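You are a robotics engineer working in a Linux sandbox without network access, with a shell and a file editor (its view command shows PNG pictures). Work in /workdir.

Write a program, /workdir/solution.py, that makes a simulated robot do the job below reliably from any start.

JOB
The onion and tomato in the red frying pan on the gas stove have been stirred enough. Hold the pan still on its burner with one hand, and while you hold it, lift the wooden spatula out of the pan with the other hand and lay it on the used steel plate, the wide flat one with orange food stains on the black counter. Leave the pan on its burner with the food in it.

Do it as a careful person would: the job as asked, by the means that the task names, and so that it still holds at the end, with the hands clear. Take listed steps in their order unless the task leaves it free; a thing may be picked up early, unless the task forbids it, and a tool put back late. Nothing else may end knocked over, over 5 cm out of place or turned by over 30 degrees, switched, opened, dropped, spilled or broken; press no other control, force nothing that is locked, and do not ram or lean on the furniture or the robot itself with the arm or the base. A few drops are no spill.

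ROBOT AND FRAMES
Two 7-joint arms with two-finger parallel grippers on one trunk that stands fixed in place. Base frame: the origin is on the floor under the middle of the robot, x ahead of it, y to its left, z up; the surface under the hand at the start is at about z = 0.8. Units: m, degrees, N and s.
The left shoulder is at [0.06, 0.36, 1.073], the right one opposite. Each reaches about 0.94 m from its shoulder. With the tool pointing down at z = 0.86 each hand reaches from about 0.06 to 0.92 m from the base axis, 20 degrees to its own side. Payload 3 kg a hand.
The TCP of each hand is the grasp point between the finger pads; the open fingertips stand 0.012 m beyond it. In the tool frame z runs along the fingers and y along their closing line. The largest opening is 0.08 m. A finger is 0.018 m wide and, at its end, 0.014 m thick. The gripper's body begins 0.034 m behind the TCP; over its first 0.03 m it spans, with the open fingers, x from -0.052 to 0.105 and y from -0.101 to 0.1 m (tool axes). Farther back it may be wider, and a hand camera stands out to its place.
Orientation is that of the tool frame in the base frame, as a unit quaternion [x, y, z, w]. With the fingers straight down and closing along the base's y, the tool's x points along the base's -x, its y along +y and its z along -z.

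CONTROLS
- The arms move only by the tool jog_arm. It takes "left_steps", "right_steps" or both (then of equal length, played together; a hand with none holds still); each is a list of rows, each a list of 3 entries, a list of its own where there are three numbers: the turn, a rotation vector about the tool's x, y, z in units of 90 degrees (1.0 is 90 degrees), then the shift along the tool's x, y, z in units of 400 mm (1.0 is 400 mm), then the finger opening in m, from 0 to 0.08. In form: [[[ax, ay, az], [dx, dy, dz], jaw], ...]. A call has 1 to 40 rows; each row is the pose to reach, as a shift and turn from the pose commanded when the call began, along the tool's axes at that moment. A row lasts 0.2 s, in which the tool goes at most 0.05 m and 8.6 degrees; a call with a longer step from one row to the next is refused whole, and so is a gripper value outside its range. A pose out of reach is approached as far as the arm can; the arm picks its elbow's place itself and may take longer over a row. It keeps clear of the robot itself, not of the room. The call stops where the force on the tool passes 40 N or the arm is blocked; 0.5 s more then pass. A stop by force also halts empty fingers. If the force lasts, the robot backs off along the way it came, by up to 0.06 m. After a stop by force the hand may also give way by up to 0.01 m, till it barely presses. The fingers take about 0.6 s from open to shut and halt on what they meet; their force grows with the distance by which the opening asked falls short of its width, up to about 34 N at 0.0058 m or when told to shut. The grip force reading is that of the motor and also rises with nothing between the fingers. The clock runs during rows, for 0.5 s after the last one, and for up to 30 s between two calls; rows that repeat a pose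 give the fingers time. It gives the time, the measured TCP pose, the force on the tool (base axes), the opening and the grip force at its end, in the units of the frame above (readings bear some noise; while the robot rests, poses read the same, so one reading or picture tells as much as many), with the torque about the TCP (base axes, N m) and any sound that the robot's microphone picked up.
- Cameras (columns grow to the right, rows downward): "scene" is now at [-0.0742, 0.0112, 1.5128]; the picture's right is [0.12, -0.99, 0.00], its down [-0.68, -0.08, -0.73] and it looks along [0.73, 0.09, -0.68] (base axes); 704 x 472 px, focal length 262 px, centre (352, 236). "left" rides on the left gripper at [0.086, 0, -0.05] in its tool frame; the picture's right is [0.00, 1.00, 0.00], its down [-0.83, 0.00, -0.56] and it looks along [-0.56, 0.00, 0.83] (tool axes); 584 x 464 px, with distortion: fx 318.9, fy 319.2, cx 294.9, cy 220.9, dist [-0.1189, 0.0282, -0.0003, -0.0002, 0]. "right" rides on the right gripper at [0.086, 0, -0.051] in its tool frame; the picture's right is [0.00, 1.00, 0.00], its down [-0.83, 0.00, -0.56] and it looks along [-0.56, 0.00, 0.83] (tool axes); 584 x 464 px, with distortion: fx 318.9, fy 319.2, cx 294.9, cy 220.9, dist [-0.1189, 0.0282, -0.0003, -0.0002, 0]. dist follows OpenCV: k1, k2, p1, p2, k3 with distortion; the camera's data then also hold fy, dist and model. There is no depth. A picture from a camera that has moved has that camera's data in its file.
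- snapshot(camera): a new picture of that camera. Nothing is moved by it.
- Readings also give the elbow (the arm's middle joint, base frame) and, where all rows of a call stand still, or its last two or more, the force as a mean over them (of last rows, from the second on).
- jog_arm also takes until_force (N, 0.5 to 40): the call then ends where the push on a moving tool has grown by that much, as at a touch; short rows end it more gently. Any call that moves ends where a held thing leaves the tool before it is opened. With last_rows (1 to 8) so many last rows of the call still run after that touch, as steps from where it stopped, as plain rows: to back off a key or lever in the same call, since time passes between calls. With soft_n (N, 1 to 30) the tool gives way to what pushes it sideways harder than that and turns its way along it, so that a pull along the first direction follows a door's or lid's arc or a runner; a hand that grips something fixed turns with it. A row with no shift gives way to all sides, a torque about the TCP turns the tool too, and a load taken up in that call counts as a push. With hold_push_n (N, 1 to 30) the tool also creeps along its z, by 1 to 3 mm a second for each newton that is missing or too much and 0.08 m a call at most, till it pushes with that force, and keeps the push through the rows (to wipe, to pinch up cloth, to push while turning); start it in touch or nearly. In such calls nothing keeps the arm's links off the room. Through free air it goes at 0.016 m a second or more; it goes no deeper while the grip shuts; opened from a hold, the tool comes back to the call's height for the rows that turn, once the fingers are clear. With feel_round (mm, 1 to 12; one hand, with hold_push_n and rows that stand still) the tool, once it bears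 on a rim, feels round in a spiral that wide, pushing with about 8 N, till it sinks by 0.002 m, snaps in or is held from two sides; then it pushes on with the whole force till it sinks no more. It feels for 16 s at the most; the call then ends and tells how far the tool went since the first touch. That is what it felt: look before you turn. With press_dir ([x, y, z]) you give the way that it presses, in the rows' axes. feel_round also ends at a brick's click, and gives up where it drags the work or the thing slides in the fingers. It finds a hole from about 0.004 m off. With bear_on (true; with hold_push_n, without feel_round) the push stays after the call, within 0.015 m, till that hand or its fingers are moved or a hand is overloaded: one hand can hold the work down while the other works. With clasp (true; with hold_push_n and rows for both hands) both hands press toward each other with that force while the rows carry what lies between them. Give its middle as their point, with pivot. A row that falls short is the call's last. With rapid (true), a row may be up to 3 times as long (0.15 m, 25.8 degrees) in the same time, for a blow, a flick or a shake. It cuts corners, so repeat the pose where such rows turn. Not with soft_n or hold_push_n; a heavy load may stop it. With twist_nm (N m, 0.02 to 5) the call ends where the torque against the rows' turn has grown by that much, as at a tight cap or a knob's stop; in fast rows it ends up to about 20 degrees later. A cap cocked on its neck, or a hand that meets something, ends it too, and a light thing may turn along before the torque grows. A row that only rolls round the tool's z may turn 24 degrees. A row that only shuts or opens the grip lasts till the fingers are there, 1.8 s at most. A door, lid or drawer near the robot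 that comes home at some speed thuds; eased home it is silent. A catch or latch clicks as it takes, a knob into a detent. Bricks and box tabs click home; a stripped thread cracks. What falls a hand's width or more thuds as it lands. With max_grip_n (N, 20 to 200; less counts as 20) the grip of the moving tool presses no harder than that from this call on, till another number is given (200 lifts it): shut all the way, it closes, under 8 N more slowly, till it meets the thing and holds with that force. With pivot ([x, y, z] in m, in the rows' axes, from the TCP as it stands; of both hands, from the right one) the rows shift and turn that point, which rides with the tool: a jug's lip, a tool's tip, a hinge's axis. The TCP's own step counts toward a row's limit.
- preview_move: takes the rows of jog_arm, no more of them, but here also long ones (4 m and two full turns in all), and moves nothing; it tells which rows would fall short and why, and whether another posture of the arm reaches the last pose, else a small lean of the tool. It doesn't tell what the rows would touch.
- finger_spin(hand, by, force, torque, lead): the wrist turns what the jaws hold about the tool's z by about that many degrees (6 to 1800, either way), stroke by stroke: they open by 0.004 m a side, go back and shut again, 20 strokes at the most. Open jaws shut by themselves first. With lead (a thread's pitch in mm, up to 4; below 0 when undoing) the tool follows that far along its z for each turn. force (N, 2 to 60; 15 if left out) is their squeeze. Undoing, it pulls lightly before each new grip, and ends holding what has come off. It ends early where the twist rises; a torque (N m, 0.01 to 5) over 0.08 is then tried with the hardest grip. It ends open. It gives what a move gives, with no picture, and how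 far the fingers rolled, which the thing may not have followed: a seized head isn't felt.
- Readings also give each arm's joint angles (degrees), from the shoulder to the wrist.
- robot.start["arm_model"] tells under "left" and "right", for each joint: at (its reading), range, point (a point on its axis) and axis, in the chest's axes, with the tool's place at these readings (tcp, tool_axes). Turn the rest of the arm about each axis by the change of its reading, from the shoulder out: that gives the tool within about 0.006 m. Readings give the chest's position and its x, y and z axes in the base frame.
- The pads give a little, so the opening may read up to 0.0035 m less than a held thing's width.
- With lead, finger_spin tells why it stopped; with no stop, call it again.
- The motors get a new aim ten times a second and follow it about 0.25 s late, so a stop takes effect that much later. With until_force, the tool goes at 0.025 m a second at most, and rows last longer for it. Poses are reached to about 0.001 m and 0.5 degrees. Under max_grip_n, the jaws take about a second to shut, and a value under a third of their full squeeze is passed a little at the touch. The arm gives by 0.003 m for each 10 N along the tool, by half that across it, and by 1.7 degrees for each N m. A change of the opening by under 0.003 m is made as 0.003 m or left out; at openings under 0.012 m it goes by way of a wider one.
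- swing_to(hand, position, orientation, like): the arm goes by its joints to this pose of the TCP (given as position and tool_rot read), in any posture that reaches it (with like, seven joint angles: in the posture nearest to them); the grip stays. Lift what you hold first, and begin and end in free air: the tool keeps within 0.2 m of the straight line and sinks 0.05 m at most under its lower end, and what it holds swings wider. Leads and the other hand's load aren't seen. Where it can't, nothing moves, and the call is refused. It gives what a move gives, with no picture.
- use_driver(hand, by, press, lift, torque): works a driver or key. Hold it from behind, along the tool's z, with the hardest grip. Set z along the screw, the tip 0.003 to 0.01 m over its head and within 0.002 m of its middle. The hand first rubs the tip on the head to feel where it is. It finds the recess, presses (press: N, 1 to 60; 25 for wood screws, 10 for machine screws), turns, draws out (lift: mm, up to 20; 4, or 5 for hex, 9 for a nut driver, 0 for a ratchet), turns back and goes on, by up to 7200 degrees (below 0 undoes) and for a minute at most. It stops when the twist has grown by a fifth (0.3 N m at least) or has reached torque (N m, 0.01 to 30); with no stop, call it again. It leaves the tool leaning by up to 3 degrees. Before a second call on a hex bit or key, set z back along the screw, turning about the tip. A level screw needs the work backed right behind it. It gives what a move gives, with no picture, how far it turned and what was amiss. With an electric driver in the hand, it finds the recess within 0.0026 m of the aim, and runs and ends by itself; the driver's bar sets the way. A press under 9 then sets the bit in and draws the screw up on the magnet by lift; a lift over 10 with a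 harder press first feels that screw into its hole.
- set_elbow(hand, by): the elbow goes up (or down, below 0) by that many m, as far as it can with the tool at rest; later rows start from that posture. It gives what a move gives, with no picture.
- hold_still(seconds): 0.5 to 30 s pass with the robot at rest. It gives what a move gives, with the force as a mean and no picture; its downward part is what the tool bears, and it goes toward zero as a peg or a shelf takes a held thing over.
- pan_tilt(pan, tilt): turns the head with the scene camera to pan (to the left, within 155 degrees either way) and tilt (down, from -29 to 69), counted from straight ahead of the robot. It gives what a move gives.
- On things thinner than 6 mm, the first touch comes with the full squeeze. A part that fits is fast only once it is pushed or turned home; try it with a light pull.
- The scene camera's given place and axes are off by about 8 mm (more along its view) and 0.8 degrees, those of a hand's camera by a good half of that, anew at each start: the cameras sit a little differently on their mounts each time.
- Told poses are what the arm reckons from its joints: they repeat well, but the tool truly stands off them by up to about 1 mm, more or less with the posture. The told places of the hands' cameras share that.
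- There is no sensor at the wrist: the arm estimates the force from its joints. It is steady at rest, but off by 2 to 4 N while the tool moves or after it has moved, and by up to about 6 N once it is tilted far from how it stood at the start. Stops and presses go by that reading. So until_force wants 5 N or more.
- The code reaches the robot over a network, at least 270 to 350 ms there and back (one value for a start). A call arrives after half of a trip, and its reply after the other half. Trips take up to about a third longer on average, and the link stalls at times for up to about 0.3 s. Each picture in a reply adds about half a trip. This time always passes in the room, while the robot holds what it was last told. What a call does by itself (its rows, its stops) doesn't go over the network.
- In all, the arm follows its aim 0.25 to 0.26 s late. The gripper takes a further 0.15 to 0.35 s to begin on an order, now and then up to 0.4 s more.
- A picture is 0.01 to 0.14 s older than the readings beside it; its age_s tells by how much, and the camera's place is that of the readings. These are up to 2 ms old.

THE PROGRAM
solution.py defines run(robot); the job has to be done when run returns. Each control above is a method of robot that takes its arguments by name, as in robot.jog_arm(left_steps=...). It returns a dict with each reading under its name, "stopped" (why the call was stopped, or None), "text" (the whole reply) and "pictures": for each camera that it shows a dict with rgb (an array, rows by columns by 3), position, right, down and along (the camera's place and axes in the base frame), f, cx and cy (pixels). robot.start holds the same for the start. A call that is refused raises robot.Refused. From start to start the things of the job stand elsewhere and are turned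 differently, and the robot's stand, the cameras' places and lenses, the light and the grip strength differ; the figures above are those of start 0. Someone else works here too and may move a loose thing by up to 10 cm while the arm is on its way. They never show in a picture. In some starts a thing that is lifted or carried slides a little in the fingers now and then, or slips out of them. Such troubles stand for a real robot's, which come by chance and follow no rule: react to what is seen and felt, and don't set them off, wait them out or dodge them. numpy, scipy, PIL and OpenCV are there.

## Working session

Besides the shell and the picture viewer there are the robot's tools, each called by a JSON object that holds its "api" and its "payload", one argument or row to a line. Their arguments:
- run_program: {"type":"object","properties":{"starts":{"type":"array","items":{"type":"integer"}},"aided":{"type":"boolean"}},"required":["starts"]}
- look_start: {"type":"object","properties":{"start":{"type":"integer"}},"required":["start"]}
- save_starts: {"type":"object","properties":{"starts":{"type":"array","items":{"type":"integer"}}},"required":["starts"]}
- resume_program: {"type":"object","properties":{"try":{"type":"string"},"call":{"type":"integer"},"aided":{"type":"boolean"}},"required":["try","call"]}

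Start 0 reads:
t: 0.0
left_position: [0.6396, 0.2398, 1.2118]
left_tool_rot: [0.0, 1.0, 0.0, 0.0]
left_wrist_force: [0.0, 0.0, 0.0]
left_ft_torque: [0.0, 0.0, 0.0]
left_opening: 0.0801
left_grip_force: 0.0
left_joint angles: [7.1, 5.7, 4.9, 90.6, -0.5, 83.7, 12.0]
left_elbow: [0.172, 0.3392, 1.3791]
right_position: [0.5125, -0.2847, 1.2331]
right_tool_rot: [0.0, 1.0, 0.0, 0.001]
right_wrist_force: [0.0, 0.0, 0.0]
right_ft_torque: [0.0, 0.0, 0.0]
right_opening: 0.0801
right_grip_force: 0.0
right_joint angles: [4.1, -18.2, 4.5, 114.3, 1.4, 83.9, 8.2]
right_elbow: [0.0389, -0.3548, 1.3992]
chest position: [-0.0001, 0.0001, 1.073]
chest axes: [[1.0, 0.0, 0.0], [0.0, 1.0, 0.0], [0.0, 0.0, 1.0]]
head pan, tilt: [7.1, 43.0]
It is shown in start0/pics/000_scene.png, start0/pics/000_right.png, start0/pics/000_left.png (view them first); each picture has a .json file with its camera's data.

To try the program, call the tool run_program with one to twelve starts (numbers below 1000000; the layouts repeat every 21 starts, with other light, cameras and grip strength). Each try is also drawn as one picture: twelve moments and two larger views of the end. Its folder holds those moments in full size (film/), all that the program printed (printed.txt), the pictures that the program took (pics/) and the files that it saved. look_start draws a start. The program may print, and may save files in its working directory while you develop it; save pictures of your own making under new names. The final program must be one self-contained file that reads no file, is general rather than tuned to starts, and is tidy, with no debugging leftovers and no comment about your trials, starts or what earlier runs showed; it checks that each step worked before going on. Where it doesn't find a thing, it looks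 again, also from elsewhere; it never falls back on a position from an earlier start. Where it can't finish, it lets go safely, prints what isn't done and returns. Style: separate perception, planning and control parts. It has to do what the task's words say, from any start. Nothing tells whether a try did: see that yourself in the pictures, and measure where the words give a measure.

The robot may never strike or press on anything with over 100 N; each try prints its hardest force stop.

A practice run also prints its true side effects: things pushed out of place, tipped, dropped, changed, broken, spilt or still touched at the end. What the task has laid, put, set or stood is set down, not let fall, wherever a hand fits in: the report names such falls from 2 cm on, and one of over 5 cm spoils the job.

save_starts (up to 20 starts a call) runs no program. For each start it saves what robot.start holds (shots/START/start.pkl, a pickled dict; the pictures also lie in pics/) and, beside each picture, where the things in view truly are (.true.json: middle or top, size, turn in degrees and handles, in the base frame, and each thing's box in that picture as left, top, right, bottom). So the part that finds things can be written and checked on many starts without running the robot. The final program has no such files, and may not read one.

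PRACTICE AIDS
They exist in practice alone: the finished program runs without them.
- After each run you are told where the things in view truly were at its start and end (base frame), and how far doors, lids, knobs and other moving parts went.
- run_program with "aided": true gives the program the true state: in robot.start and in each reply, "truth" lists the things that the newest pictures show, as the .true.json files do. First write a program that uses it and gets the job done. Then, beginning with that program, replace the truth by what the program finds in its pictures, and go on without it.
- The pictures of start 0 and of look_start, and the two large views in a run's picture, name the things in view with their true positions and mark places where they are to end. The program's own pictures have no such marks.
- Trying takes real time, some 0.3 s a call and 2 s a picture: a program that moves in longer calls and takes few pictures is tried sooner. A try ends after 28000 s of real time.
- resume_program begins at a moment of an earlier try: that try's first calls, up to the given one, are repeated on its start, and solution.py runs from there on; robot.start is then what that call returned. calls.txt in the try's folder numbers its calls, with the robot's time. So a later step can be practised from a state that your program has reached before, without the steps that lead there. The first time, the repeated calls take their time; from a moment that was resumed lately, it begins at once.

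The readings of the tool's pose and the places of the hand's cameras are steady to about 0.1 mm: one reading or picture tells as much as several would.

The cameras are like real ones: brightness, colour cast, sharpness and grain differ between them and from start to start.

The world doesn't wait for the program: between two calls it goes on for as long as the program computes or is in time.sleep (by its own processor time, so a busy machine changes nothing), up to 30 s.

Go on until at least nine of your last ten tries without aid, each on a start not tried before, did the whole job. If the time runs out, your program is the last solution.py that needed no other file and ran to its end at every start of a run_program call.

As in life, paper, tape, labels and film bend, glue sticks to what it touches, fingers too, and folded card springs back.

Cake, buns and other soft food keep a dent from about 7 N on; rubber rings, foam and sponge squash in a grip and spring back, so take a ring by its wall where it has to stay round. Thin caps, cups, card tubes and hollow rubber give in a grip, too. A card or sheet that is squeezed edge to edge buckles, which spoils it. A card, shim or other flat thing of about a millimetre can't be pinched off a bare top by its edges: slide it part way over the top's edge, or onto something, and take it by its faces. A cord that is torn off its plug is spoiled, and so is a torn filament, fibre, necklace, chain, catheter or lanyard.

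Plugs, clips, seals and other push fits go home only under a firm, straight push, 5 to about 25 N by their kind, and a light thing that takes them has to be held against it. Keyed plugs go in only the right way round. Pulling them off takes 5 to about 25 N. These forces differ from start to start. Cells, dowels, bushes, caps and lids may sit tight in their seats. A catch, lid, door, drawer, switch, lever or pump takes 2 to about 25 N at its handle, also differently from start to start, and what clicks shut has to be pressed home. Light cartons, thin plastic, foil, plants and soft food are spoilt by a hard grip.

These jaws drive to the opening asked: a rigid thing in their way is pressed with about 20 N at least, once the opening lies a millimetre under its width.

```bash
cd /workdir; ls -laR . | head -50; cat start0/pics/*.json; nproc; free -g; python3 -c "import cv2,scipy,numpy,sys;print(cv2.__version__,scipy.__version__,numpy.__version__,sys.version)"; pip list 2>/dev/null
```

```text
.:
total 16
drwxr-xr-x  4 agent agent 4096 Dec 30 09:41 .
drwxr-xr-x 22 root  root  4096 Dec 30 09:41 ..
drwxr-xr-x  2 agent agent 4096 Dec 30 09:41 pics
drwxr-xr-x  3 agent agent 4096 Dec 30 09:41 start0

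./pics:
total 8
drwxr-xr-x 2 agent agent 4096 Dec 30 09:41 .
drwxr-xr-x 4 agent agent 4096 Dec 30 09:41 ..

./start0:
total 12
drwxr-xr-x 3 agent agent 4096 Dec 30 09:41 .
drwxr-xr-x 4 agent agent 4096 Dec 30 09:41 ..
drwxr-xr-x 2 agent agent 4096 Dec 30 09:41 pics

./start0/pics:
total 1308
drwxr-xr-x 2 agent agent   4096 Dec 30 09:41 .
drwxr-xr-x 3 agent agent   4096 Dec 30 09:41 ..
-rw-r--r-- 1 agent agent    273 Jan  1  1970 000_left.json
-rw-r--r-- 1 agent agent 413252 Jan  1  1970 000_left.png
-rw-r--r-- 1 agent agent    276 Jan  1  1970 000_right.json
-rw-r--r-- 1 agent agent 363546 Jan  1  1970 000_right.png
-rw-r--r-- 1 agent agent    197 Jan  1  1970 000_scene.json
-rw-r--r-- 1 agent agent 537832 Jan  1  1970 000_scene.png
{"position": [0.5536, 0.2396, 1.2623], "right": [0.0, 1.0, -0.0007], "down": [0.8267, 0.0004, 0.5626], "along": [0.5626, -0.0007, -0.8267], "f": 318.9, "cx": 294.9, "cy": 220.9, "fy": 319.2, "dist": [-0.1189, 0.0282, -0.0003, -0.0002, 0], "model": "radial", "age_s": 0.015}{"position": [0.4271, -0.2854, 1.2825], "right": [-0.0006, 1.0, -0.0012], "down": [0.826, 0.0012, 0.5637], "along": [0.5637, -0.0006, -0.826], "f": 318.9, "cx": 294.9, "cy": 220.9, "fy": 319.2, "dist": [-0.1189, 0.0282, -0.0003, -0.0002, 0], "model": "radial", "age_s": 0.024}{"position": [-0.0742, 0.0112, 1.5128], "right": [0.124, -0.9923, 0.0], "down": [-0.6767, -0.0846, -0.7314], "along": [0.7257, 0.0907, -0.682], "f": 262.4, "cx": 352.0, "cy": 236.0, "age_s": 0.041}2
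               total        used        free      shared  buff/cache   available
Mem:               3           0           3           0           0           3
Swap:              0           0           0
4.12.0 1.16.1 2.3.5 3.13.15 (main, Aug  5 2026, 12:25:43) [GCC 15.3.0]
```

View /workdir/start0/pics/000_scene.png

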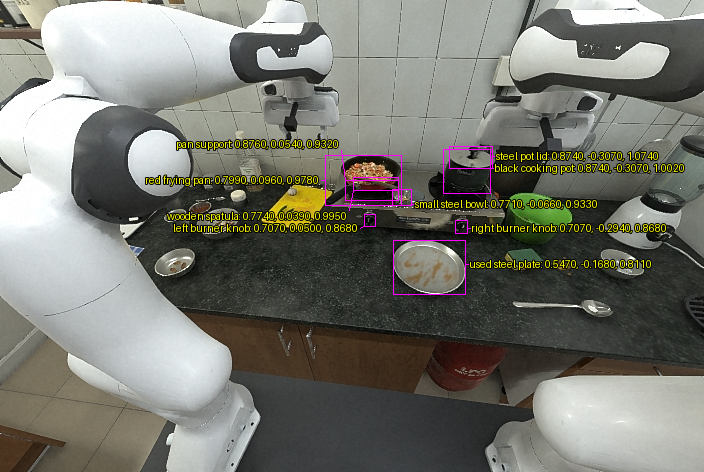

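View /workdir/start0/pics/000_left.png

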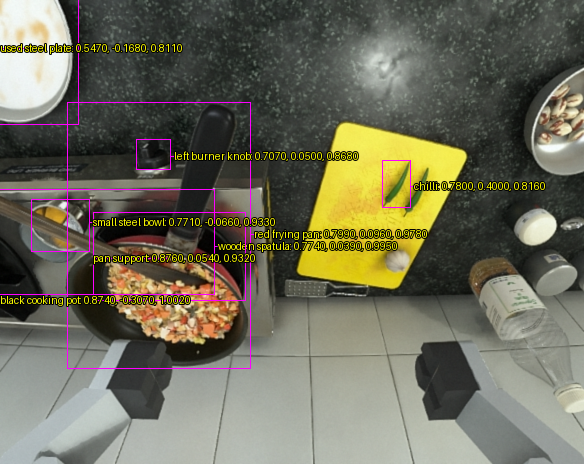

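View /workdir/start0/pics/000_right.png

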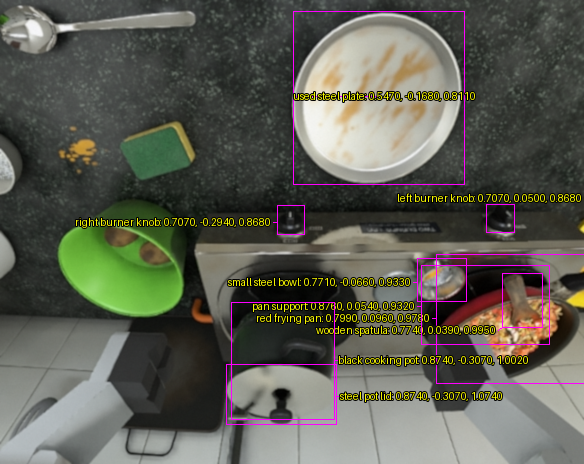

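{"api": "save_starts", "payload": {
  "starts": [0,1,2,3,4,5,6,7,8,9,10,11,12,13,14,15,16,17,18,19]
}}

```text
shots/0: start.pkl, pics/000_scene.true.json, pics/000_right.true.json, pics/000_left.true.json
shots/1: start.pkl, pics/000_scene.true.json, pics/000_right.true.json, pics/000_left.true.json
shots/2: start.pkl, pics/000_scene.true.json, pics/000_right.true.json, pics/000_left.true.json
shots/3: start.pkl, pics/000_scene.true.json, pics/000_right.true.json, pics/000_left.true.json
shots/4: start.pkl, pics/000_scene.true.json, pics/000_right.true.json, pics/000_left.true.json
shots/5: start.pkl, pics/000_scene.true.json, pics/000_right.true.json, pics/000_left.true.json
shots/6: start.pkl, pics/000_scene.true.json, pics/000_right.true.json, pics/000_left.true.json
shots/7: start.pkl, pics/000_scene.true.json, pics/000_right.true.json, pics/000_left.true.json
shots/8: start.pkl, pics/000_scene.true.json, pics/000_right.true.json, pics/000_left.true.json
shots/9: start.pkl, pics/000_scene.true.json, pics/000_right.true.json, pics/000_left.true.json
shots/10: start.pkl, pics/000_scene.true.json, pics/000_right.true.json, pics/000_left.true.json
shots/11: start.pkl, pics/000_scene.true.json, pics/000_right.true.json, pics/000_left.true.json
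shots/12: start.pkl, pics/000_scene.true.json, pics/000_right.true.json, pics/000_left.true.json
shots/13: start.pkl, pics/000_scene.true.json, pics/000_right.true.json, pics/000_left.true.json
shots/14: start.pkl, pics/000_scene.true.json, pics/000_right.true.json, pics/000_left.true.json
shots/15: start.pkl, pics/000_scene.true.json, pics/000_right.true.json, pics/000_left.true.json
shots/16: start.pkl, pics/000_scene.true.json, pics/000_right.true.json, pics/000_left.true.json
shots/17: start.pkl, pics/000_scene.true.json, pics/000_right.true.json, pics/000_left.true.json
shots/18: start.pkl, pics/000_scene.true.json, pics/000_right.true.json, pics/000_left.true.json
shots/19: start.pkl, pics/000_scene.true.json, pics/000_right.true.json, pics/000_left.true.json
```

```bash
cd /workdir; ls shots/0 shots/0/pics; cat shots/0/pics/000_scene.true.json; echo; cat shots/0/pics/000_left.true.json; python3 -c "
import pickle
d=pickle.load(open('shots/0/start.pkl','rb'))
for k,v in d.items():
    if k=='pictures':
        for c,p in v.items(): print(c,{a:(b if a!='rgb' else b.shape) for a,b in p.items()})
    else: print(k,v)
"
```

```text
shots/0:
pics
start.pkl

shots/0/pics:
000_left.json
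000_left.png
000_left.true.json
000_right.json
000_right.png
000_right.true.json
000_scene.json
000_scene.png
000_scene.true.json
{"time_s": 0.0, "things": [{"name": "red frying pan", "centre": [0.799, 0.096, 0.978], "size": [0.408, 0.234, 0.065], "yaw": 155.0, "tilt": 0, "foot_top_z": [0.946, 1.011], "handles": [[0.678, 0.152, 0.996]], "box": [325, 155, 401, 205]}, {"name": "wooden spatula", "centre": [0.774, 0.039, 0.995], "size": [0.262, 0.047, 0.008], "yaw": 39.0, "tilt": 19, "foot_top_z": [0.949, 1.04], "handles": [[0.727, 0.001, 1.014]], "box": [353, 177, 398, 190]}, {"name": "used steel plate", "centre": [0.547, -0.168, 0.811], "size": [0.238, 0.238, 0.021], "yaw": -33.0, "tilt": 0, "foot_top_z": [0.8, 0.821], "box": [393, 240, 465, 294]}, {"name": "left burner knob", "centre": [0.707, 0.05, 0.868], "handles": [[0.696, 0.05, 0.868]], "moves": "turns", "axis": [-1.0, 0.0, 0.0], "pivot": [0.717, 0.05, 0.868], "now": 0.0, "shut_open": [0.0, 180.0], "box": [364, 214, 375, 226]}, {"name": "steel pot lid", "centre": [0.874, -0.307, 1.074], "size": [0.154, 0.154, 0.042], "yaw": -90.0, "tilt": 0, "foot_top_z": [1.053, 1.095], "handles": [[0.874, -0.307, 1.09]], "box": [449, 146, 492, 168]}, {"name": "right burner knob", "centre": [0.707, -0.294, 0.868], "handles": [[0.696, -0.294, 0.868]], "moves": "turns", "axis": [-1.0, 0.0, 0.0], "pivot": [0.717, -0.294, 0.868], "now": 0.0, "shut_open": [0.0, 180.0], "box": [455, 220, 467, 233]}, {"name": "pan support", "centre": [0.876, 0.054, 0.932], "size": [0.222, 0.222, 0.028], "yaw": -90.0, "tilt": 0, "foot_top_z": [0.917, 0.946], "box": [345, 180, 398, 200]}, {"name": "black cooking pot", "centre": [0.874, -0.307, 1.002], "size": [0.23, 0.156, 0.112], "yaw": -20.0, "tilt": 0, "foot_top_z": [0.946, 1.058], "handles": [[0.774, -0.271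, 1.045], [0.974, -0.343, 1.045]], "box": [443, 149, 490, 193]}, {"name": "small steel bowl", "centre": [0.771, -0.066, 0.933], "size": [0.069, 0.067, 0.03], "yaw": -90.0, "tilt": 1, "foot_top_z": [0.917, 0.948], "box": [392, 189, 411, 205]}, {"name": "chilli", "centre": [0.78, 0.4, 0.816], "size": [0.086, 0.013, 0.014], "yaw": -20.0, "tilt": 0, "foot_top_z": [0.809, 0.823]}]}
{"time_s": 0.0, "things": [{"name": "red frying pan", "centre": [0.799, 0.096, 0.978], "size": [0.408, 0.234, 0.065], "yaw": 155.0, "tilt": 0, "foot_top_z": [0.946, 1.011], "handles": [[0.678, 0.152, 0.996]], "box": [67, 102, 250, 368]}, {"name": "wooden spatula", "centre": [0.774, 0.039, 0.995], "size": [0.262, 0.047, 0.008], "yaw": 39.0, "tilt": 19, "foot_top_z": [0.949, 1.04], "handles": [[0.727, 0.001, 1.014]], "box": [-17, 189, 214, 294]}, {"name": "used steel plate", "centre": [0.547, -0.168, 0.811], "size": [0.238, 0.238, 0.021], "yaw": -33.0, "tilt": 0, "foot_top_z": [0.8, 0.821], "box": [-20, -29, 78, 124]}, {"name": "left burner knob", "centre": [0.707, 0.05, 0.868], "handles": [[0.696, 0.05, 0.868]], "moves": "turns", "axis": [-1.0, 0.0, 0.0], "pivot": [0.717, 0.05, 0.868], "now": 0.0, "shut_open": [0.0, 180.0], "box": [136, 139, 170, 169]}, {"name": "steel pot lid", "centre": [0.874, -0.307, 1.074], "size": [0.154, 0.154, 0.042], "yaw": -90.0, "tilt": 0, "foot_top_z": [1.053, 1.095], "handles": [[0.874, -0.307, 1.09]]}, {"name": "right burner knob", "centre": [0.707, -0.294, 0.868], "handles": [[0.696, -0.294, 0.868]], "moves": "turns", "axis": [-1.0, 0.0, 0.0], "pivot": [0.717, -0.294, 0.868], "now": 0.0, "shut_open": [0.0, 180.0]}, {"name": "pan support", "centre": [0.876, 0.054, 0.932], "size": [0.222, 0.222, 0.028], "yaw": -90.0, "tilt": 0, "foot_top_z": [0.917, 0.946], "box": [93,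 212, 245, 300]}, {"name": "black cooking pot", "centre": [0.874, -0.307, 1.002], "size": [0.23, 0.156, 0.112], "yaw": -20.0, "tilt": 0, "foot_top_z": [0.946, 1.058], "handles": [[0.774, -0.271, 1.045], [0.974, -0.343, 1.045]], "box": [-21, 280, -8, 325]}, {"name": "small steel bowl", "centre": [0.771, -0.066, 0.933], "size": [0.069, 0.067, 0.03], "yaw": -90.0, "tilt": 1, "foot_top_z": [0.917, 0.948], "box": [31, 199, 89, 251]}, {"name": "chilli", "centre": [0.78, 0.4, 0.816], "size": [0.086, 0.013, 0.014], "yaw": -20.0, "tilt": 0, "foot_top_z": [0.809, 0.823], "box": [382, 160, 410, 207]}]}stopped None
text t: 0.0
left_position: [0.6396, 0.2398, 1.2118]
left_tool_rot: [0.0, 1.0, 0.0, 0.0]
left_wrist_force: [0.0, 0.0, 0.0]
left_ft_torque: [0.0, 0.0, 0.0]
left_opening: 0.0801
left_grip_force: 0.0
left_joint angles: [7.1, 5.7, 4.9, 90.6, -0.5, 83.7, 12.0]
left_elbow: [0.172, 0.3392, 1.3791]
right_position: [0.5125, -0.2847, 1.2331]
right_tool_rot: [0.0, 1.0, 0.0, 0.001]
right_wrist_force: [0.0, 0.0, 0.0]
right_ft_torque: [0.0, 0.0, 0.0]
right_opening: 0.0801
right_grip_force: 0.0
right_joint angles: [4.1, -18.2, 4.5, 114.3, 1.4, 83.9, 8.2]
right_elbow: [0.0389, -0.3548, 1.3992]
chest position: [-0.0001, 0.0001, 1.073]
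chest axes: [[1.0, 0.0, 0.0], [0.0, 1.0, 0.0], [0.0, 0.0, 1.0]]
head pan, tilt: [7.1, 43.0]
t 0.0
left_position [0.6396, 0.2398, 1.2118]
left_tool_rot [0.0, 1.0, 0.0, 0.0]
left_wrist_force [0.0, 0.0, 0.0]
left_ft_torque [0.0, 0.0, 0.0]
left_opening 0.0801
left_grip_force 0.0
left_joint angles [7.1, 5.7, 4.9, 90.6, -0.5, 83.7, 12.0]
left_elbow [0.172, 0.3392, 1.3791]
right_position [0.5125, -0.2847, 1.2331]
right_tool_rot [0.0, 1.0, 0.0, 0.001]
right_wrist_force [0.0, 0.0, 0.0]
right_ft_torque [0.0, 0.0, 0.0]
right_opening 0.0801
right_grip_force 0.0
right_joint angles [4.1, -18.2, 4.5, 114.3, 1.4, 83.9, 8.2]
right_elbow [0.0389, -0.3548, 1.3992]
chest position [-0.0001, 0.0001, 1.073]
chest axes [[1.0, 0.0, 0.0], [0.0, 1.0, 0.0], [0.0, 0.0, 1.0]]
head pan, tilt [7.1, 43.0]
scene {'position': array([-0.0742,  0.0112,  1.5128]), 'right': array([ 0.124 , -0.9923,  0.    ]), 'down': array([-0.6767, -0.0846, -0.7314]), 'along': array([ 0.7257,  0.0907, -0.682 ]), 'f': 262.4, 'cx': 352.0, 'cy': 236.0, 'age_s': 0.041, 'rgb': (472, 704, 3)}
right {'position': array([ 0.4271, -0.2854,  1.2825]), 'right': array([-6.0e-04,  1.0e+00, -1.2e-03]), 'down': array([0.826 , 0.0012, 0.5637]), 'along': array([ 5.637e-01, -6.000e-04, -8.260e-01]), 'f': 318.9, 'cx': 294.9, 'cy': 220.9, 'fy': 319.2, 'dist': array([-0.1189,  0.0282, -0.0003, -0.0002,  0.    ]), 'model': 'radial', 'age_s': 0.024, 'rgb': (464, 584, 3)}
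left {'position': array([0.5536, 0.2396, 1.2623]), 'right': array([ 0.e+00,  1.e+00, -7.e-04]), 'down': array([8.267e-01, 4.000e-04, 5.626e-01]), 'along': array([ 5.626e-01, -7.000e-04, -8.267e-01]), 'f': 318.9, 'cx': 294.9, 'cy': 220.9, 'fy': 319.2, 'dist': array([-0.1189,  0.0282, -0.0003, -0.0002,  0.    ]), 'model': 'radial', 'age_s': 0.015, 'rgb': (464, 584, 3)}
arm_model {'left': {'at': [7.07, 5.72, 4.93, 90.61, -0.49, 83.71, 12.02], 'range': [[-164.0, 164.0], [-99.0, 99.0], [-164.0, 164.0], [6.0, 174.0], [-164.0, 164.0], [-33.0, 179.0], [-209.0, 119.0]], 'point': [[0.06, 0.36, 0.0], [0.06, 0.36, 0.0], [0.0913, 0.3561, 0.3144], [0.1716, 0.339, 0.3062], [0.5539, 0.2582, 0.346], [0.5539, 0.2582, 0.346], [0.6399, 0.2399, 0.2389]], 'axis': [[0.0, 0.0, -1.0], [0.1232, 0.9924, 0.0], [-0.099, 0.0123, -0.995], [0.2076, 0.9782, -0.0086], [-0.9721, 0.2073, 0.11], [0.2085, 0.978, 0.0], [0.0005, -0.0001, 1.0]], 'slides': [False, False, False, False, False, False, False], 'tcp': [0.6398, 0.2399, 0.1389], 'tool_axes': [[-1.0, 0.0002, 0.0005], [0.0002, 1.0, 0.0001], [-0.0005, 0.0001, -1.0]]}, 'right': {'at': [4.09, -18.22, 4.5, 114.26, 1.38, 83.87, 8.2], 'range': [[-164.0, 164.0], [-99.0, 99.0], [-164.0, 164.0], [6.0, 174.0], [-164.0, 164.0], [-33.0, 179.0], [-209.0, 119.0]], 'point': [[0.06, -0.36, 0.0], [0.06, -0.36, 0.0], [-0.0386, -0.367, 0.3002], [0.0389, -0.355, 0.3259], [0.4252, -0.2972, 0.3672], [0.4252, -0.2972, 0.3672], [0.5124, -0.2847, 0.2602]], 'axis': [[0.0, 0.0, 1.0], [-0.0713, 0.9975, 0.0], [-0.3119, -0.0223, 0.9499], [-0.1454, 0.9891, -0.0245], [0.9842, 0.142, -0.106], [-0.1429, 0.9897, -0.0005], [0.0009, -0.0004, -1.0]], 'slides': [False, False, False, False, False, False, False], 'tcp': [0.5125, -0.2847, 0.1602], 'tool_axes': [[-1.0, -0.0002, -0.0009], [-0.0002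, 1.0, -0.0004], [0.0009, -0.0004, -1.0]]}}
```

{"api": "save_starts", "payload": {
  "starts": [20,21,22,23,24,25,26,27,28,29,30,31,32,33,34,35,36,37,38,39]
}}

```text
shots/20: start.pkl, pics/000_scene.true.json, pics/000_right.true.json, pics/000_left.true.json
shots/21: start.pkl, pics/000_scene.true.json, pics/000_right.true.json, pics/000_left.true.json
shots/22: start.pkl, pics/000_scene.true.json, pics/000_right.true.json, pics/000_left.true.json
shots/23: start.pkl, pics/000_scene.true.json, pics/000_right.true.json, pics/000_left.true.json
shots/24: start.pkl, pics/000_scene.true.json, pics/000_right.true.json, pics/000_left.true.json
shots/25: start.pkl, pics/000_scene.true.json, pics/000_right.true.json, pics/000_left.true.json
shots/26: start.pkl, pics/000_scene.true.json, pics/000_right.true.json, pics/000_left.true.json
shots/27: start.pkl, pics/000_scene.true.json, pics/000_right.true.json, pics/000_left.true.json
shots/28: start.pkl, pics/000_scene.true.json, pics/000_right.true.json, pics/000_left.true.json
shots/29: start.pkl, pics/000_scene.true.json, pics/000_right.true.json, pics/000_left.true.json
shots/30: start.pkl, pics/000_scene.true.json, pics/000_right.true.json, pics/000_left.true.json
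shots/31: start.pkl, pics/000_scene.true.json, pics/000_right.true.json, pics/000_left.true.json
shots/32: start.pkl, pics/000_scene.true.json, pics/000_right.true.json, pics/000_left.true.json
shots/33: start.pkl, pics/000_scene.true.json, pics/000_right.true.json, pics/000_left.true.json
shots/34: start.pkl, pics/000_scene.true.json, pics/000_right.true.json, pics/000_left.true.json
shots/35: start.pkl, pics/000_scene.true.json, pics/000_right.true.json, pics/000_left.true.json
shots/36: start.pkl, pics/000_scene.true.json, pics/000_right.true.json, pics/000_left.true.json
shots/37: start.pkl, pics/000_scene.true.json, pics/000_right.true.json, pics/000_left.true.json
shots/38: start.pkl, pics/000_scene.true.json, pics/000_right.true.json, pics/000_left.true.json
shots/39: start.pkl, pics/000_scene.true.json, pics/000_right.true.json, pics/000_left.true.json
```

```bash
cd /workdir; cat > tr.py <<'E'
import json,pickle,numpy as np
def truth(s):
    d={}
    for c in ['scene','left','right']:
        for t in json.load(open(f'shots/{s}/pics/000_{c}.true.json'))['things']:
            d.setdefault(t['name'],t)
    return d
def start(s): return pickle.load(open(f'shots/{s}/start.pkl','rb'))
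E
python3 -c "
from tr import *
for s in range(40):
    d=truth(s); st=start(s)
    p=d['red frying pan'];sp=d['wooden spatula'];pl=d['used steel plate'];su=d.get('pan support')
    print(s,'pan',p['centre'],p['size'],p['yaw'],p['handles'],p['foot_top_z'],'sup',su and su['centre'])
    print('    spat',sp['centre'],sp['size'],sp['yaw'],sp['tilt'],sp['handles'],sp['foot_top_z'],'plate',pl['centre'],pl['size'])
    print('    L',st['left_position'],'R',st['right_position'],st['head pan, tilt'], [k for k in d if k not in truth(0)])
"
```

```text
0 pan [0.799, 0.096, 0.978] [0.408, 0.234, 0.065] 155.0 [[0.678, 0.152, 0.996]] [0.946, 1.011] sup [0.876, 0.054, 0.932]
    spat [0.774, 0.039, 0.995] [0.262, 0.047, 0.008] 39.0 19 [[0.727, 0.001, 1.014]] [0.949, 1.04] plate [0.547, -0.168, 0.811] [0.238, 0.238, 0.021]
    L [0.6396, 0.2398, 1.2118] R [0.5125, -0.2847, 1.2331] [7.1, 43.0] []
1 pan [0.749, 0.096, 0.978] [0.408, 0.234, 0.065] 155.0 [[0.628, 0.152, 0.996]] [0.946, 1.011] sup [0.826, 0.054, 0.932]
    spat [0.724, 0.039, 0.995] [0.262, 0.047, 0.008] 39.0 19 [[0.677, 0.001, 1.014]] [0.949, 1.04] plate [0.396, 0.031, 0.811] [0.238, 0.238, 0.021]
    L [0.6195, 0.3209, 1.2045] R [0.505, -0.163, 1.2406] [14.9, 49.1] ['yellow chopping board']
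2 pan [0.749, 0.096, 0.978] [0.408, 0.234, 0.065] 155.0 [[0.628, 0.152, 0.996]] [0.946, 1.011] sup [0.826, 0.054, 0.932]
    spat [0.724, 0.039, 0.995] [0.262, 0.047, 0.008] 39.0 19 [[0.677, 0.001, 1.014]] [0.949, 1.04] plate [0.39, -0.233, 0.811] [0.238, 0.238, 0.021]
    L [0.5271, 0.1392, 1.2166] R [0.4665, -0.2245, 1.2069] [-9.3, 44.0] []
3 pan [0.749, 0.046, 0.978] [0.408, 0.234, 0.065] 155.0 [[0.628, 0.102, 0.996]] [0.946, 1.011] sup [0.826, -0.34, 0.932]
    spat [0.724, -0.011, 0.995] [0.262, 0.047, 0.008] 39.0 19 [[0.677, -0.049, 1.014]] [0.949, 1.04] plate [0.459, -0.113, 0.811] [0.238, 0.238, 0.021]
    L [0.5118, 0.1815, 1.1643] R [0.5833, -0.2308, 1.1619] [-0.8, 43.1] ['brass burner cap']
4 pan [0.799, 0.146, 0.978] [0.408, 0.234, 0.065] 155.0 [[0.678, 0.202, 0.996]] [0.946, 1.011] sup [0.876, -0.24, 0.932]
    spat [0.774, 0.089, 0.995] [0.262, 0.047, 0.008] 39.0 19 [[0.727, 0.051, 1.014]] [0.949, 1.04] plate [0.42, 0.101, 0.811] [0.238, 0.238, 0.021]
    L [0.539, 0.3954, 1.2218] R [0.6293, -0.1529, 1.2099] [-7.4, 41.5] []
5 pan [0.749, 0.046, 0.978] [0.408, 0.234, 0.065] 155.0 [[0.628, 0.102, 0.996]] [0.946, 1.011] sup [0.826, -0.34, 0.932]
    spat [0.724, -0.011, 0.995] [0.262, 0.047, 0.008] 39.0 19 [[0.677, -0.049, 1.014]] [0.949, 1.04] plate [0.444, 0.118, 0.811] [0.238, 0.238, 0.021]
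    L [0.5521, 0.2509, 1.1512] R [0.6583, -0.2344, 1.1566] [-5.9, 48.6] ['yellow chopping board']
6 pan [0.799, 0.096, 0.978] [0.408, 0.234, 0.065] 155.0 [[0.678, 0.152, 0.996]] [0.946, 1.011] sup [0.876, 0.054, 0.932]
    spat [0.774, 0.039, 0.995] [0.262, 0.047, 0.008] 39.0 19 [[0.727, 0.001, 1.014]] [0.949, 1.04] plate [0.422, -0.002, 0.811] [0.238, 0.238, 0.021]
    L [0.6071, 0.2363, 1.1932] R [0.5208, -0.1758, 1.1677] [21.5, 51.5] ['brass burner cap']
7 pan [0.699, 0.146, 0.978] [0.408, 0.234, 0.065] 155.0 [[0.578, 0.202, 0.996]] [0.946, 1.011] sup [0.776, -0.24, 0.932]
    spat [0.674, 0.089, 0.995] [0.262, 0.047, 0.008] 39.0 19 [[0.627, 0.051, 1.014]] [0.949, 1.04] plate [0.332, 0.046, 0.811] [0.238, 0.238, 0.021]
    L [0.5271, 0.2804, 1.2412] R [0.5551, -0.1659, 1.2057] [9.0, 51.3] ['brass burner cap']
8 pan [0.799, 0.046, 0.978] [0.408, 0.234, 0.065] 155.0 [[0.678, 0.102, 0.996]] [0.946, 1.011] sup None
    spat [0.774, -0.011, 0.995] [0.262, 0.047, 0.008] 39.0 19 [[0.727, -0.049, 1.014]] [0.949, 1.04] plate [0.529, -0.199, 0.811] [0.238, 0.238, 0.021]
    L [0.5533, 0.1979, 1.2238] R [0.4585, -0.2643, 1.2288] [-1.8, 43.7] []
9 pan [0.749, 0.046, 0.978] [0.408, 0.234, 0.065] 155.0 [[0.628, 0.102, 0.996]] [0.946, 1.011] sup [0.826, 0.004, 0.932]
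    spat [0.724, -0.011, 0.995] [0.262, 0.047, 0.008] 39.0 19 [[0.677, -0.049, 1.014]] [0.949, 1.04] plate [0.39, 0.08, 0.811] [0.238, 0.238, 0.021]
    L [0.5818, 0.2633, 1.2051] R [0.5509, -0.1662, 1.2268] [-7.8, 46.5] []
10 pan [0.749, 0.046, 0.978] [0.408, 0.234, 0.065] 155.0 [[0.628, 0.102, 0.996]] [0.946, 1.011] sup [0.826, -0.34, 0.932]
    spat [0.724, -0.011, 0.995] [0.262, 0.047, 0.008] 39.0 19 [[0.677, -0.049, 1.014]] [0.949, 1.04] plate [0.4, 0.097, 0.811] [0.238, 0.238, 0.021]
    L [0.5392, 0.2295, 1.2112] R [0.547, -0.203, 1.2275] [11.8, 47.3] ['brass burner cap']
11 pan [0.799, 0.146, 0.978] [0.408, 0.234, 0.065] 155.0 [[0.678, 0.202, 0.996]] [0.946, 1.011] sup [0.876, -0.24, 0.932]
    spat [0.774, 0.089, 0.995] [0.262, 0.047, 0.008] 39.0 19 [[0.727, 0.051, 1.014]] [0.949, 1.04] plate [0.526, -0.18, 0.811] [0.238, 0.238, 0.021]
    L [0.5165, 0.177, 1.1959] R [0.6371, -0.2409, 1.2383] [-2.3, 49.6] ['brass burner cap']
12 pan [0.699, 0.096, 0.978] [0.408, 0.234, 0.065] 155.0 [[0.578, 0.152, 0.996]] [0.946, 1.011] sup [0.776, -0.29, 0.932]
    spat [0.674, 0.039, 0.995] [0.262, 0.047, 0.008] 39.0 19 [[0.627, 0.001, 1.014]] [0.949, 1.04] plate [0.412, -0.225, 0.811] [0.238, 0.238, 0.021]
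    L [0.5514, 0.163, 1.2492] R [0.5241, -0.2892, 1.151] [-3.4, 51.4] ['brass burner cap', 'sponge', 'green plastic basin']
13 pan [0.799, 0.096, 0.978] [0.408, 0.234, 0.065] 155.0 [[0.678, 0.152, 0.996]] [0.946, 1.011] sup None
    spat [0.774, 0.039, 0.995] [0.262, 0.047, 0.008] 39.0 19 [[0.727, 0.001, 1.014]] [0.949, 1.04] plate [0.469, 0.156, 0.811] [0.238, 0.238, 0.021]
    L [0.5235, 0.2848, 1.2076] R [0.5391, -0.1918, 1.2259] [20.8, 51.9] []
14 pan [0.799, 0.096, 0.978] [0.408, 0.234, 0.065] 155.0 [[0.678, 0.152, 0.996]] [0.946, 1.011] sup [0.876, 0.054, 0.932]
    spat [0.774, 0.039, 0.995] [0.262, 0.047, 0.008] 39.0 19 [[0.727, 0.001, 1.014]] [0.949, 1.04] plate [0.441, -0.088, 0.811] [0.238, 0.238, 0.021]
    L [0.5928, 0.2747, 1.1906] R [0.5258, -0.2055, 1.1944] [-9.8, 46.6] []
15 pan [0.749, 0.096, 0.978] [0.408, 0.234, 0.065] 155.0 [[0.628, 0.152, 0.996]] [0.946, 1.011] sup [0.826, -0.29, 0.932]
    spat [0.724, 0.039, 0.995] [0.262, 0.047, 0.008] 39.0 19 [[0.677, 0.001, 1.014]] [0.949, 1.04] plate [0.419, 0.105, 0.811] [0.238, 0.238, 0.021]
    L [0.5239, 0.3241, 1.1659] R [0.5647, -0.191, 1.2282] [0.7, 43.4] []
16 pan [0.749, 0.046, 0.978] [0.408, 0.234, 0.065] 155.0 [[0.628, 0.102, 0.996]] [0.946, 1.011] sup [0.826, 0.004, 0.932]
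    spat [0.724, -0.011, 0.995] [0.262, 0.047, 0.008] 39.0 19 [[0.677, -0.049, 1.014]] [0.949, 1.04] plate [0.36, 0.049, 0.811] [0.238, 0.238, 0.021]
    L [0.5659, 0.2926, 1.2247] R [0.4957, -0.1639, 1.1703] [0.0, 51.8] ['brass burner cap']
17 pan [0.749, 0.046, 0.978] [0.408, 0.234, 0.065] 155.0 [[0.628, 0.102, 0.996]] [0.946, 1.011] sup [0.826, -0.34, 0.932]
    spat [0.724, -0.011, 0.995] [0.262, 0.047, 0.008] 39.0 19 [[0.677, -0.049, 1.014]] [0.949, 1.04] plate [0.448, 0.037, 0.811] [0.238, 0.238, 0.021]
    L [0.5488, 0.2192, 1.2208] R [0.5906, -0.2454, 1.1838] [6.7, 44.5] ['brass burner cap']
18 pan [0.799, 0.096, 0.978] [0.408, 0.234, 0.065] 155.0 [[0.678, 0.152, 0.996]] [0.946, 1.011] sup None
    spat [0.774, 0.039, 0.995] [0.262, 0.047, 0.008] 39.0 19 [[0.727, 0.001, 1.014]] [0.949, 1.04] plate [0.543, -0.016, 0.811] [0.238, 0.238, 0.021]
    L [0.5589, 0.2341, 1.2492] R [0.5059, -0.1697, 1.2165] [18.5, 37.9] []
19 pan [0.749, 0.046, 0.978] [0.408, 0.234, 0.065] 155.0 [[0.628, 0.102, 0.996]] [0.946, 1.011] sup [0.826, -0.34, 0.932]
    spat [0.724, -0.011, 0.995] [0.262, 0.047, 0.008] 39.0 19 [[0.677, -0.049, 1.014]] [0.949, 1.04] plate [0.359, -0.225, 0.811] [0.238, 0.238, 0.021]
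    L [0.6395, 0.1696, 1.1719] R [0.635, -0.2839, 1.1698] [-3.7, 48.1] ['yellow chopping board', 'sponge']
20 pan [0.799, 0.096, 0.978] [0.408, 0.234, 0.065] 155.0 [[0.678, 0.152, 0.996]] [0.946, 1.011] sup [0.876, 0.054, 0.932]
    spat [0.774, 0.039, 0.995] [0.262, 0.047, 0.008] 39.0 19 [[0.727, 0.001, 1.014]] [0.949, 1.04] plate [0.452, -0.21, 0.811] [0.238, 0.238, 0.021]
    L [0.6272, 0.1835, 1.1916] R [0.5658, -0.3113, 1.1901] [3.5, 50.2] ['brass burner cap', 'sponge']
21 pan [0.799, 0.096, 0.978] [0.408, 0.234, 0.065] 155.0 [[0.678, 0.152, 0.996]] [0.946, 1.011] sup [0.876, 0.054, 0.932]
    spat [0.774, 0.039, 0.995] [0.262, 0.047, 0.008] 39.0 19 [[0.727, 0.001, 1.014]] [0.949, 1.04] plate [0.547, -0.168, 0.811] [0.238, 0.238, 0.021]
    L [0.5964, 0.2176, 1.1934] R [0.4992, -0.1682, 1.1728] [-5.8, 37.3] []
22 pan [0.749, 0.096, 0.978] [0.408, 0.234, 0.065] 155.0 [[0.628, 0.152, 0.996]] [0.946, 1.011] sup [0.826, -0.29, 0.932]
    spat [0.724, 0.039, 0.995] [0.262, 0.047, 0.008] 39.0 19 [[0.677, 0.001, 1.014]] [0.949, 1.04] plate [0.396, 0.031, 0.811] [0.238, 0.238, 0.021]
    L [0.6021, 0.3402, 1.2128] R [0.5267, -0.1329, 1.1603] [10.1, 48.8] ['brass burner cap']
23 pan [0.749, 0.096, 0.978] [0.408, 0.234, 0.065] 155.0 [[0.628, 0.152, 0.996]] [0.946, 1.011] sup [0.826, -0.29, 0.932]
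    spat [0.724, 0.039, 0.995] [0.262, 0.047, 0.008] 39.0 19 [[0.677, 0.001, 1.014]] [0.949, 1.04] plate [0.39, -0.233, 0.811] [0.238, 0.238, 0.021]
    L [0.507, 0.2148, 1.2501] R [0.4846, -0.2383, 1.181] [-12.3, 47.0] ['brass burner cap']
24 pan [0.749, 0.046, 0.978] [0.408, 0.234, 0.065] 155.0 [[0.628, 0.102, 0.996]] [0.946, 1.011] sup [0.826, 0.004, 0.932]
    spat [0.724, -0.011, 0.995] [0.262, 0.047, 0.008] 39.0 19 [[0.677, -0.049, 1.014]] [0.949, 1.04] plate [0.459, -0.113, 0.811] [0.238, 0.238, 0.021]
    L [0.6173, 0.2106, 1.1792] R [0.4901, -0.2113, 1.1592] [-12.4, 40.6] ['brass burner cap', 'yellow chopping board']
25 pan [0.799, 0.146, 0.978] [0.408, 0.234, 0.065] 155.0 [[0.678, 0.202, 0.996]] [0.946, 1.011] sup None
    spat [0.774, 0.089, 0.995] [0.262, 0.047, 0.008] 39.0 19 [[0.727, 0.051, 1.014]] [0.949, 1.04] plate [0.42, 0.101, 0.811] [0.238, 0.238, 0.021]
    L [0.5376, 0.397, 1.1798] R [0.5404, -0.1414, 1.2529] [29.9, 51.2] []
26 pan [0.749, 0.046, 0.978] [0.408, 0.234, 0.065] 155.0 [[0.628, 0.102, 0.996]] [0.946, 1.011] sup [0.826, -0.34, 0.932]
    spat [0.724, -0.011, 0.995] [0.262, 0.047, 0.008] 39.0 19 [[0.677, -0.049, 1.014]] [0.949, 1.04] plate [0.444, 0.118, 0.811] [0.238, 0.238, 0.021]
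    L [0.5101, 0.315, 1.1841] R [0.5727, -0.196, 1.1873] [17.8, 44.2] ['brass burner cap']
27 pan [0.799, 0.096, 0.978] [0.408, 0.234, 0.065] 155.0 [[0.678, 0.152, 0.996]] [0.946, 1.011] sup [0.876, -0.29, 0.932]
    spat [0.774, 0.039, 0.995] [0.262, 0.047, 0.008] 39.0 19 [[0.727, 0.001, 1.014]] [0.949, 1.04] plate [0.422, -0.002, 0.811] [0.238, 0.238, 0.021]
    L [0.5169, 0.2686, 1.2202] R [0.5745, -0.171, 1.2279] [9.1, 50.8] ['brass burner cap']
28 pan [0.699, 0.146, 0.978] [0.408, 0.234, 0.065] 155.0 [[0.578, 0.202, 0.996]] [0.946, 1.011] sup [0.776, -0.24, 0.932]
    spat [0.674, 0.089, 0.995] [0.262, 0.047, 0.008] 39.0 19 [[0.627, 0.051, 1.014]] [0.949, 1.04] plate [0.332, 0.046, 0.811] [0.238, 0.238, 0.021]
    L [0.4972, 0.2668, 1.2206] R [0.5718, -0.1257, 1.2365] [14.3, 47.8] ['brass burner cap']
29 pan [0.799, 0.046, 0.978] [0.408, 0.234, 0.065] 155.0 [[0.678, 0.102, 0.996]] [0.946, 1.011] sup [0.876, 0.004, 0.932]
    spat [0.774, -0.011, 0.995] [0.262, 0.047, 0.008] 39.0 19 [[0.727, -0.049, 1.014]] [0.949, 1.04] plate [0.529, -0.199, 0.811] [0.238, 0.238, 0.021]
    L [0.6668, 0.163, 1.1629] R [0.5625, -0.2383, 1.2259] [1.2, 42.0] ['yellow chopping board']
30 pan [0.749, 0.046, 0.978] [0.408, 0.234, 0.065] 155.0 [[0.628, 0.102, 0.996]] [0.946, 1.011] sup [0.826, -0.34, 0.932]
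    spat [0.724, -0.011, 0.995] [0.262, 0.047, 0.008] 39.0 19 [[0.677, -0.049, 1.014]] [0.949, 1.04] plate [0.39, 0.08, 0.811] [0.238, 0.238, 0.021]
    L [0.4795, 0.2057, 1.1643] R [0.6388, -0.2347, 1.1764] [10.7, 50.3] ['brass burner cap']
31 pan [0.749, 0.046, 0.978] [0.408, 0.234, 0.065] 155.0 [[0.628, 0.102, 0.996]] [0.946, 1.011] sup [0.826, -0.34, 0.932]
    spat [0.724, -0.011, 0.995] [0.262, 0.047, 0.008] 39.0 19 [[0.677, -0.049, 1.014]] [0.949, 1.04] plate [0.4, 0.097, 0.811] [0.238, 0.238, 0.021]
    L [0.4934, 0.3074, 1.176] R [0.6583, -0.1682, 1.1502] [-5.6, 43.8] []
32 pan [0.799, 0.146, 0.978] [0.408, 0.234, 0.065] 155.0 [[0.678, 0.202, 0.996]] [0.946, 1.011] sup [0.876, -0.24, 0.932]
    spat [0.774, 0.089, 0.995] [0.262, 0.047, 0.008] 39.0 19 [[0.727, 0.051, 1.014]] [0.949, 1.04] plate [0.526, -0.18, 0.811] [0.238, 0.238, 0.021]
    L [0.579, 0.3087, 1.2202] R [0.529, -0.2585, 1.1885] [8.1, 36.9] ['sponge', 'brass burner cap']
33 pan [0.699, 0.096, 0.978] [0.408, 0.234, 0.065] 155.0 [[0.578, 0.152, 0.996]] [0.946, 1.011] sup [0.776, 0.054, 0.932]
    spat [0.674, 0.039, 0.995] [0.262, 0.047, 0.008] 39.0 19 [[0.627, 0.001, 1.014]] [0.949, 1.04] plate [0.412, -0.225, 0.811] [0.238, 0.238, 0.021]
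    L [0.6441, 0.2626, 1.2439] R [0.4813, -0.2414, 1.2276] [-4.5, 49.9] []
34 pan [0.799, 0.096, 0.978] [0.408, 0.234, 0.065] 155.0 [[0.678, 0.152, 0.996]] [0.946, 1.011] sup None
    spat [0.774, 0.039, 0.995] [0.262, 0.047, 0.008] 39.0 19 [[0.727, 0.001, 1.014]] [0.949, 1.04] plate [0.469, 0.156, 0.811] [0.238, 0.238, 0.021]
    L [0.5229, 0.2534, 1.1642] R [0.5274, -0.1943, 1.2239] [-2.1, 50.1] []
35 pan [0.799, 0.096, 0.978] [0.408, 0.234, 0.065] 155.0 [[0.678, 0.152, 0.996]] [0.946, 1.011] sup [0.876, -0.29, 0.932]
    spat [0.774, 0.039, 0.995] [0.262, 0.047, 0.008] 39.0 19 [[0.727, 0.001, 1.014]] [0.949, 1.04] plate [0.441, -0.088, 0.811] [0.238, 0.238, 0.021]
    L [0.5161, 0.2489, 1.1643] R [0.539, -0.2085, 1.1623] [14.7, 45.6] ['brass burner cap']
36 pan [0.749, 0.096, 0.978] [0.408, 0.234, 0.065] 155.0 [[0.628, 0.152, 0.996]] [0.946, 1.011] sup [0.826, -0.29, 0.932]
    spat [0.724, 0.039, 0.995] [0.262, 0.047, 0.008] 39.0 19 [[0.677, 0.001, 1.014]] [0.949, 1.04] plate [0.419, 0.105, 0.811] [0.238, 0.238, 0.021]
    L [0.451, 0.2686, 1.1797] R [0.6196, -0.2334, 1.1733] [21.9, 50.2] ['brass burner cap', 'sponge']
37 pan [0.749, 0.046, 0.978] [0.408, 0.234, 0.065] 155.0 [[0.628, 0.102, 0.996]] [0.946, 1.011] sup [0.826, -0.34, 0.932]
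    spat [0.724, -0.011, 0.995] [0.262, 0.047, 0.008] 39.0 19 [[0.677, -0.049, 1.014]] [0.949, 1.04] plate [0.36, 0.049, 0.811] [0.238, 0.238, 0.021]
    L [0.4541, 0.2417, 1.1793] R [0.5944, -0.2557, 1.1483] [17.7, 47.9] ['brass burner cap', 'sponge']
38 pan [0.749, 0.046, 0.978] [0.408, 0.234, 0.065] 155.0 [[0.628, 0.102, 0.996]] [0.946, 1.011] sup [0.826, -0.34, 0.932]
    spat [0.724, -0.011, 0.995] [0.262, 0.047, 0.008] 39.0 19 [[0.677, -0.049, 1.014]] [0.949, 1.04] plate [0.448, 0.037, 0.811] [0.238, 0.238, 0.021]
    L [0.6344, 0.266, 1.205] R [0.6256, -0.3023, 1.2254] [-8.2, 47.8] ['yellow chopping board']
39 pan [0.799, 0.096, 0.978] [0.408, 0.234, 0.065] 155.0 [[0.678, 0.152, 0.996]] [0.946, 1.011] sup [0.876, -0.29, 0.932]
    spat [0.774, 0.039, 0.995] [0.262, 0.047, 0.008] 39.0 19 [[0.727, 0.001, 1.014]] [0.949, 1.04] plate [0.543, -0.016, 0.811] [0.238, 0.238, 0.021]
    L [0.4824, 0.2192, 1.2059] R [0.5361, -0.1991, 1.1502] [-7.3, 47.4] ['brass burner cap']
```

```bash
cd /workdir; mkdir -p view; python3 -c "
from tr import *
import cv2
for k in range(2):
  ims=[]
  for s in range(k*12,k*12+12):
    im=start(s)['pictures']['scene']['rgb'][90:350,130:650].copy()
    cv2.putText(im,str(s),(5,25),0,0.8,(255,255,0),2)
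    ims.append(im)
  g=np.vstack([np.hstack(ims[i*3:i*3+3]) for i in range(4)])
  cv2.imwrite(f'view/scene{k}.png',g[...,::-1])
"
```

```text
(no output)
```

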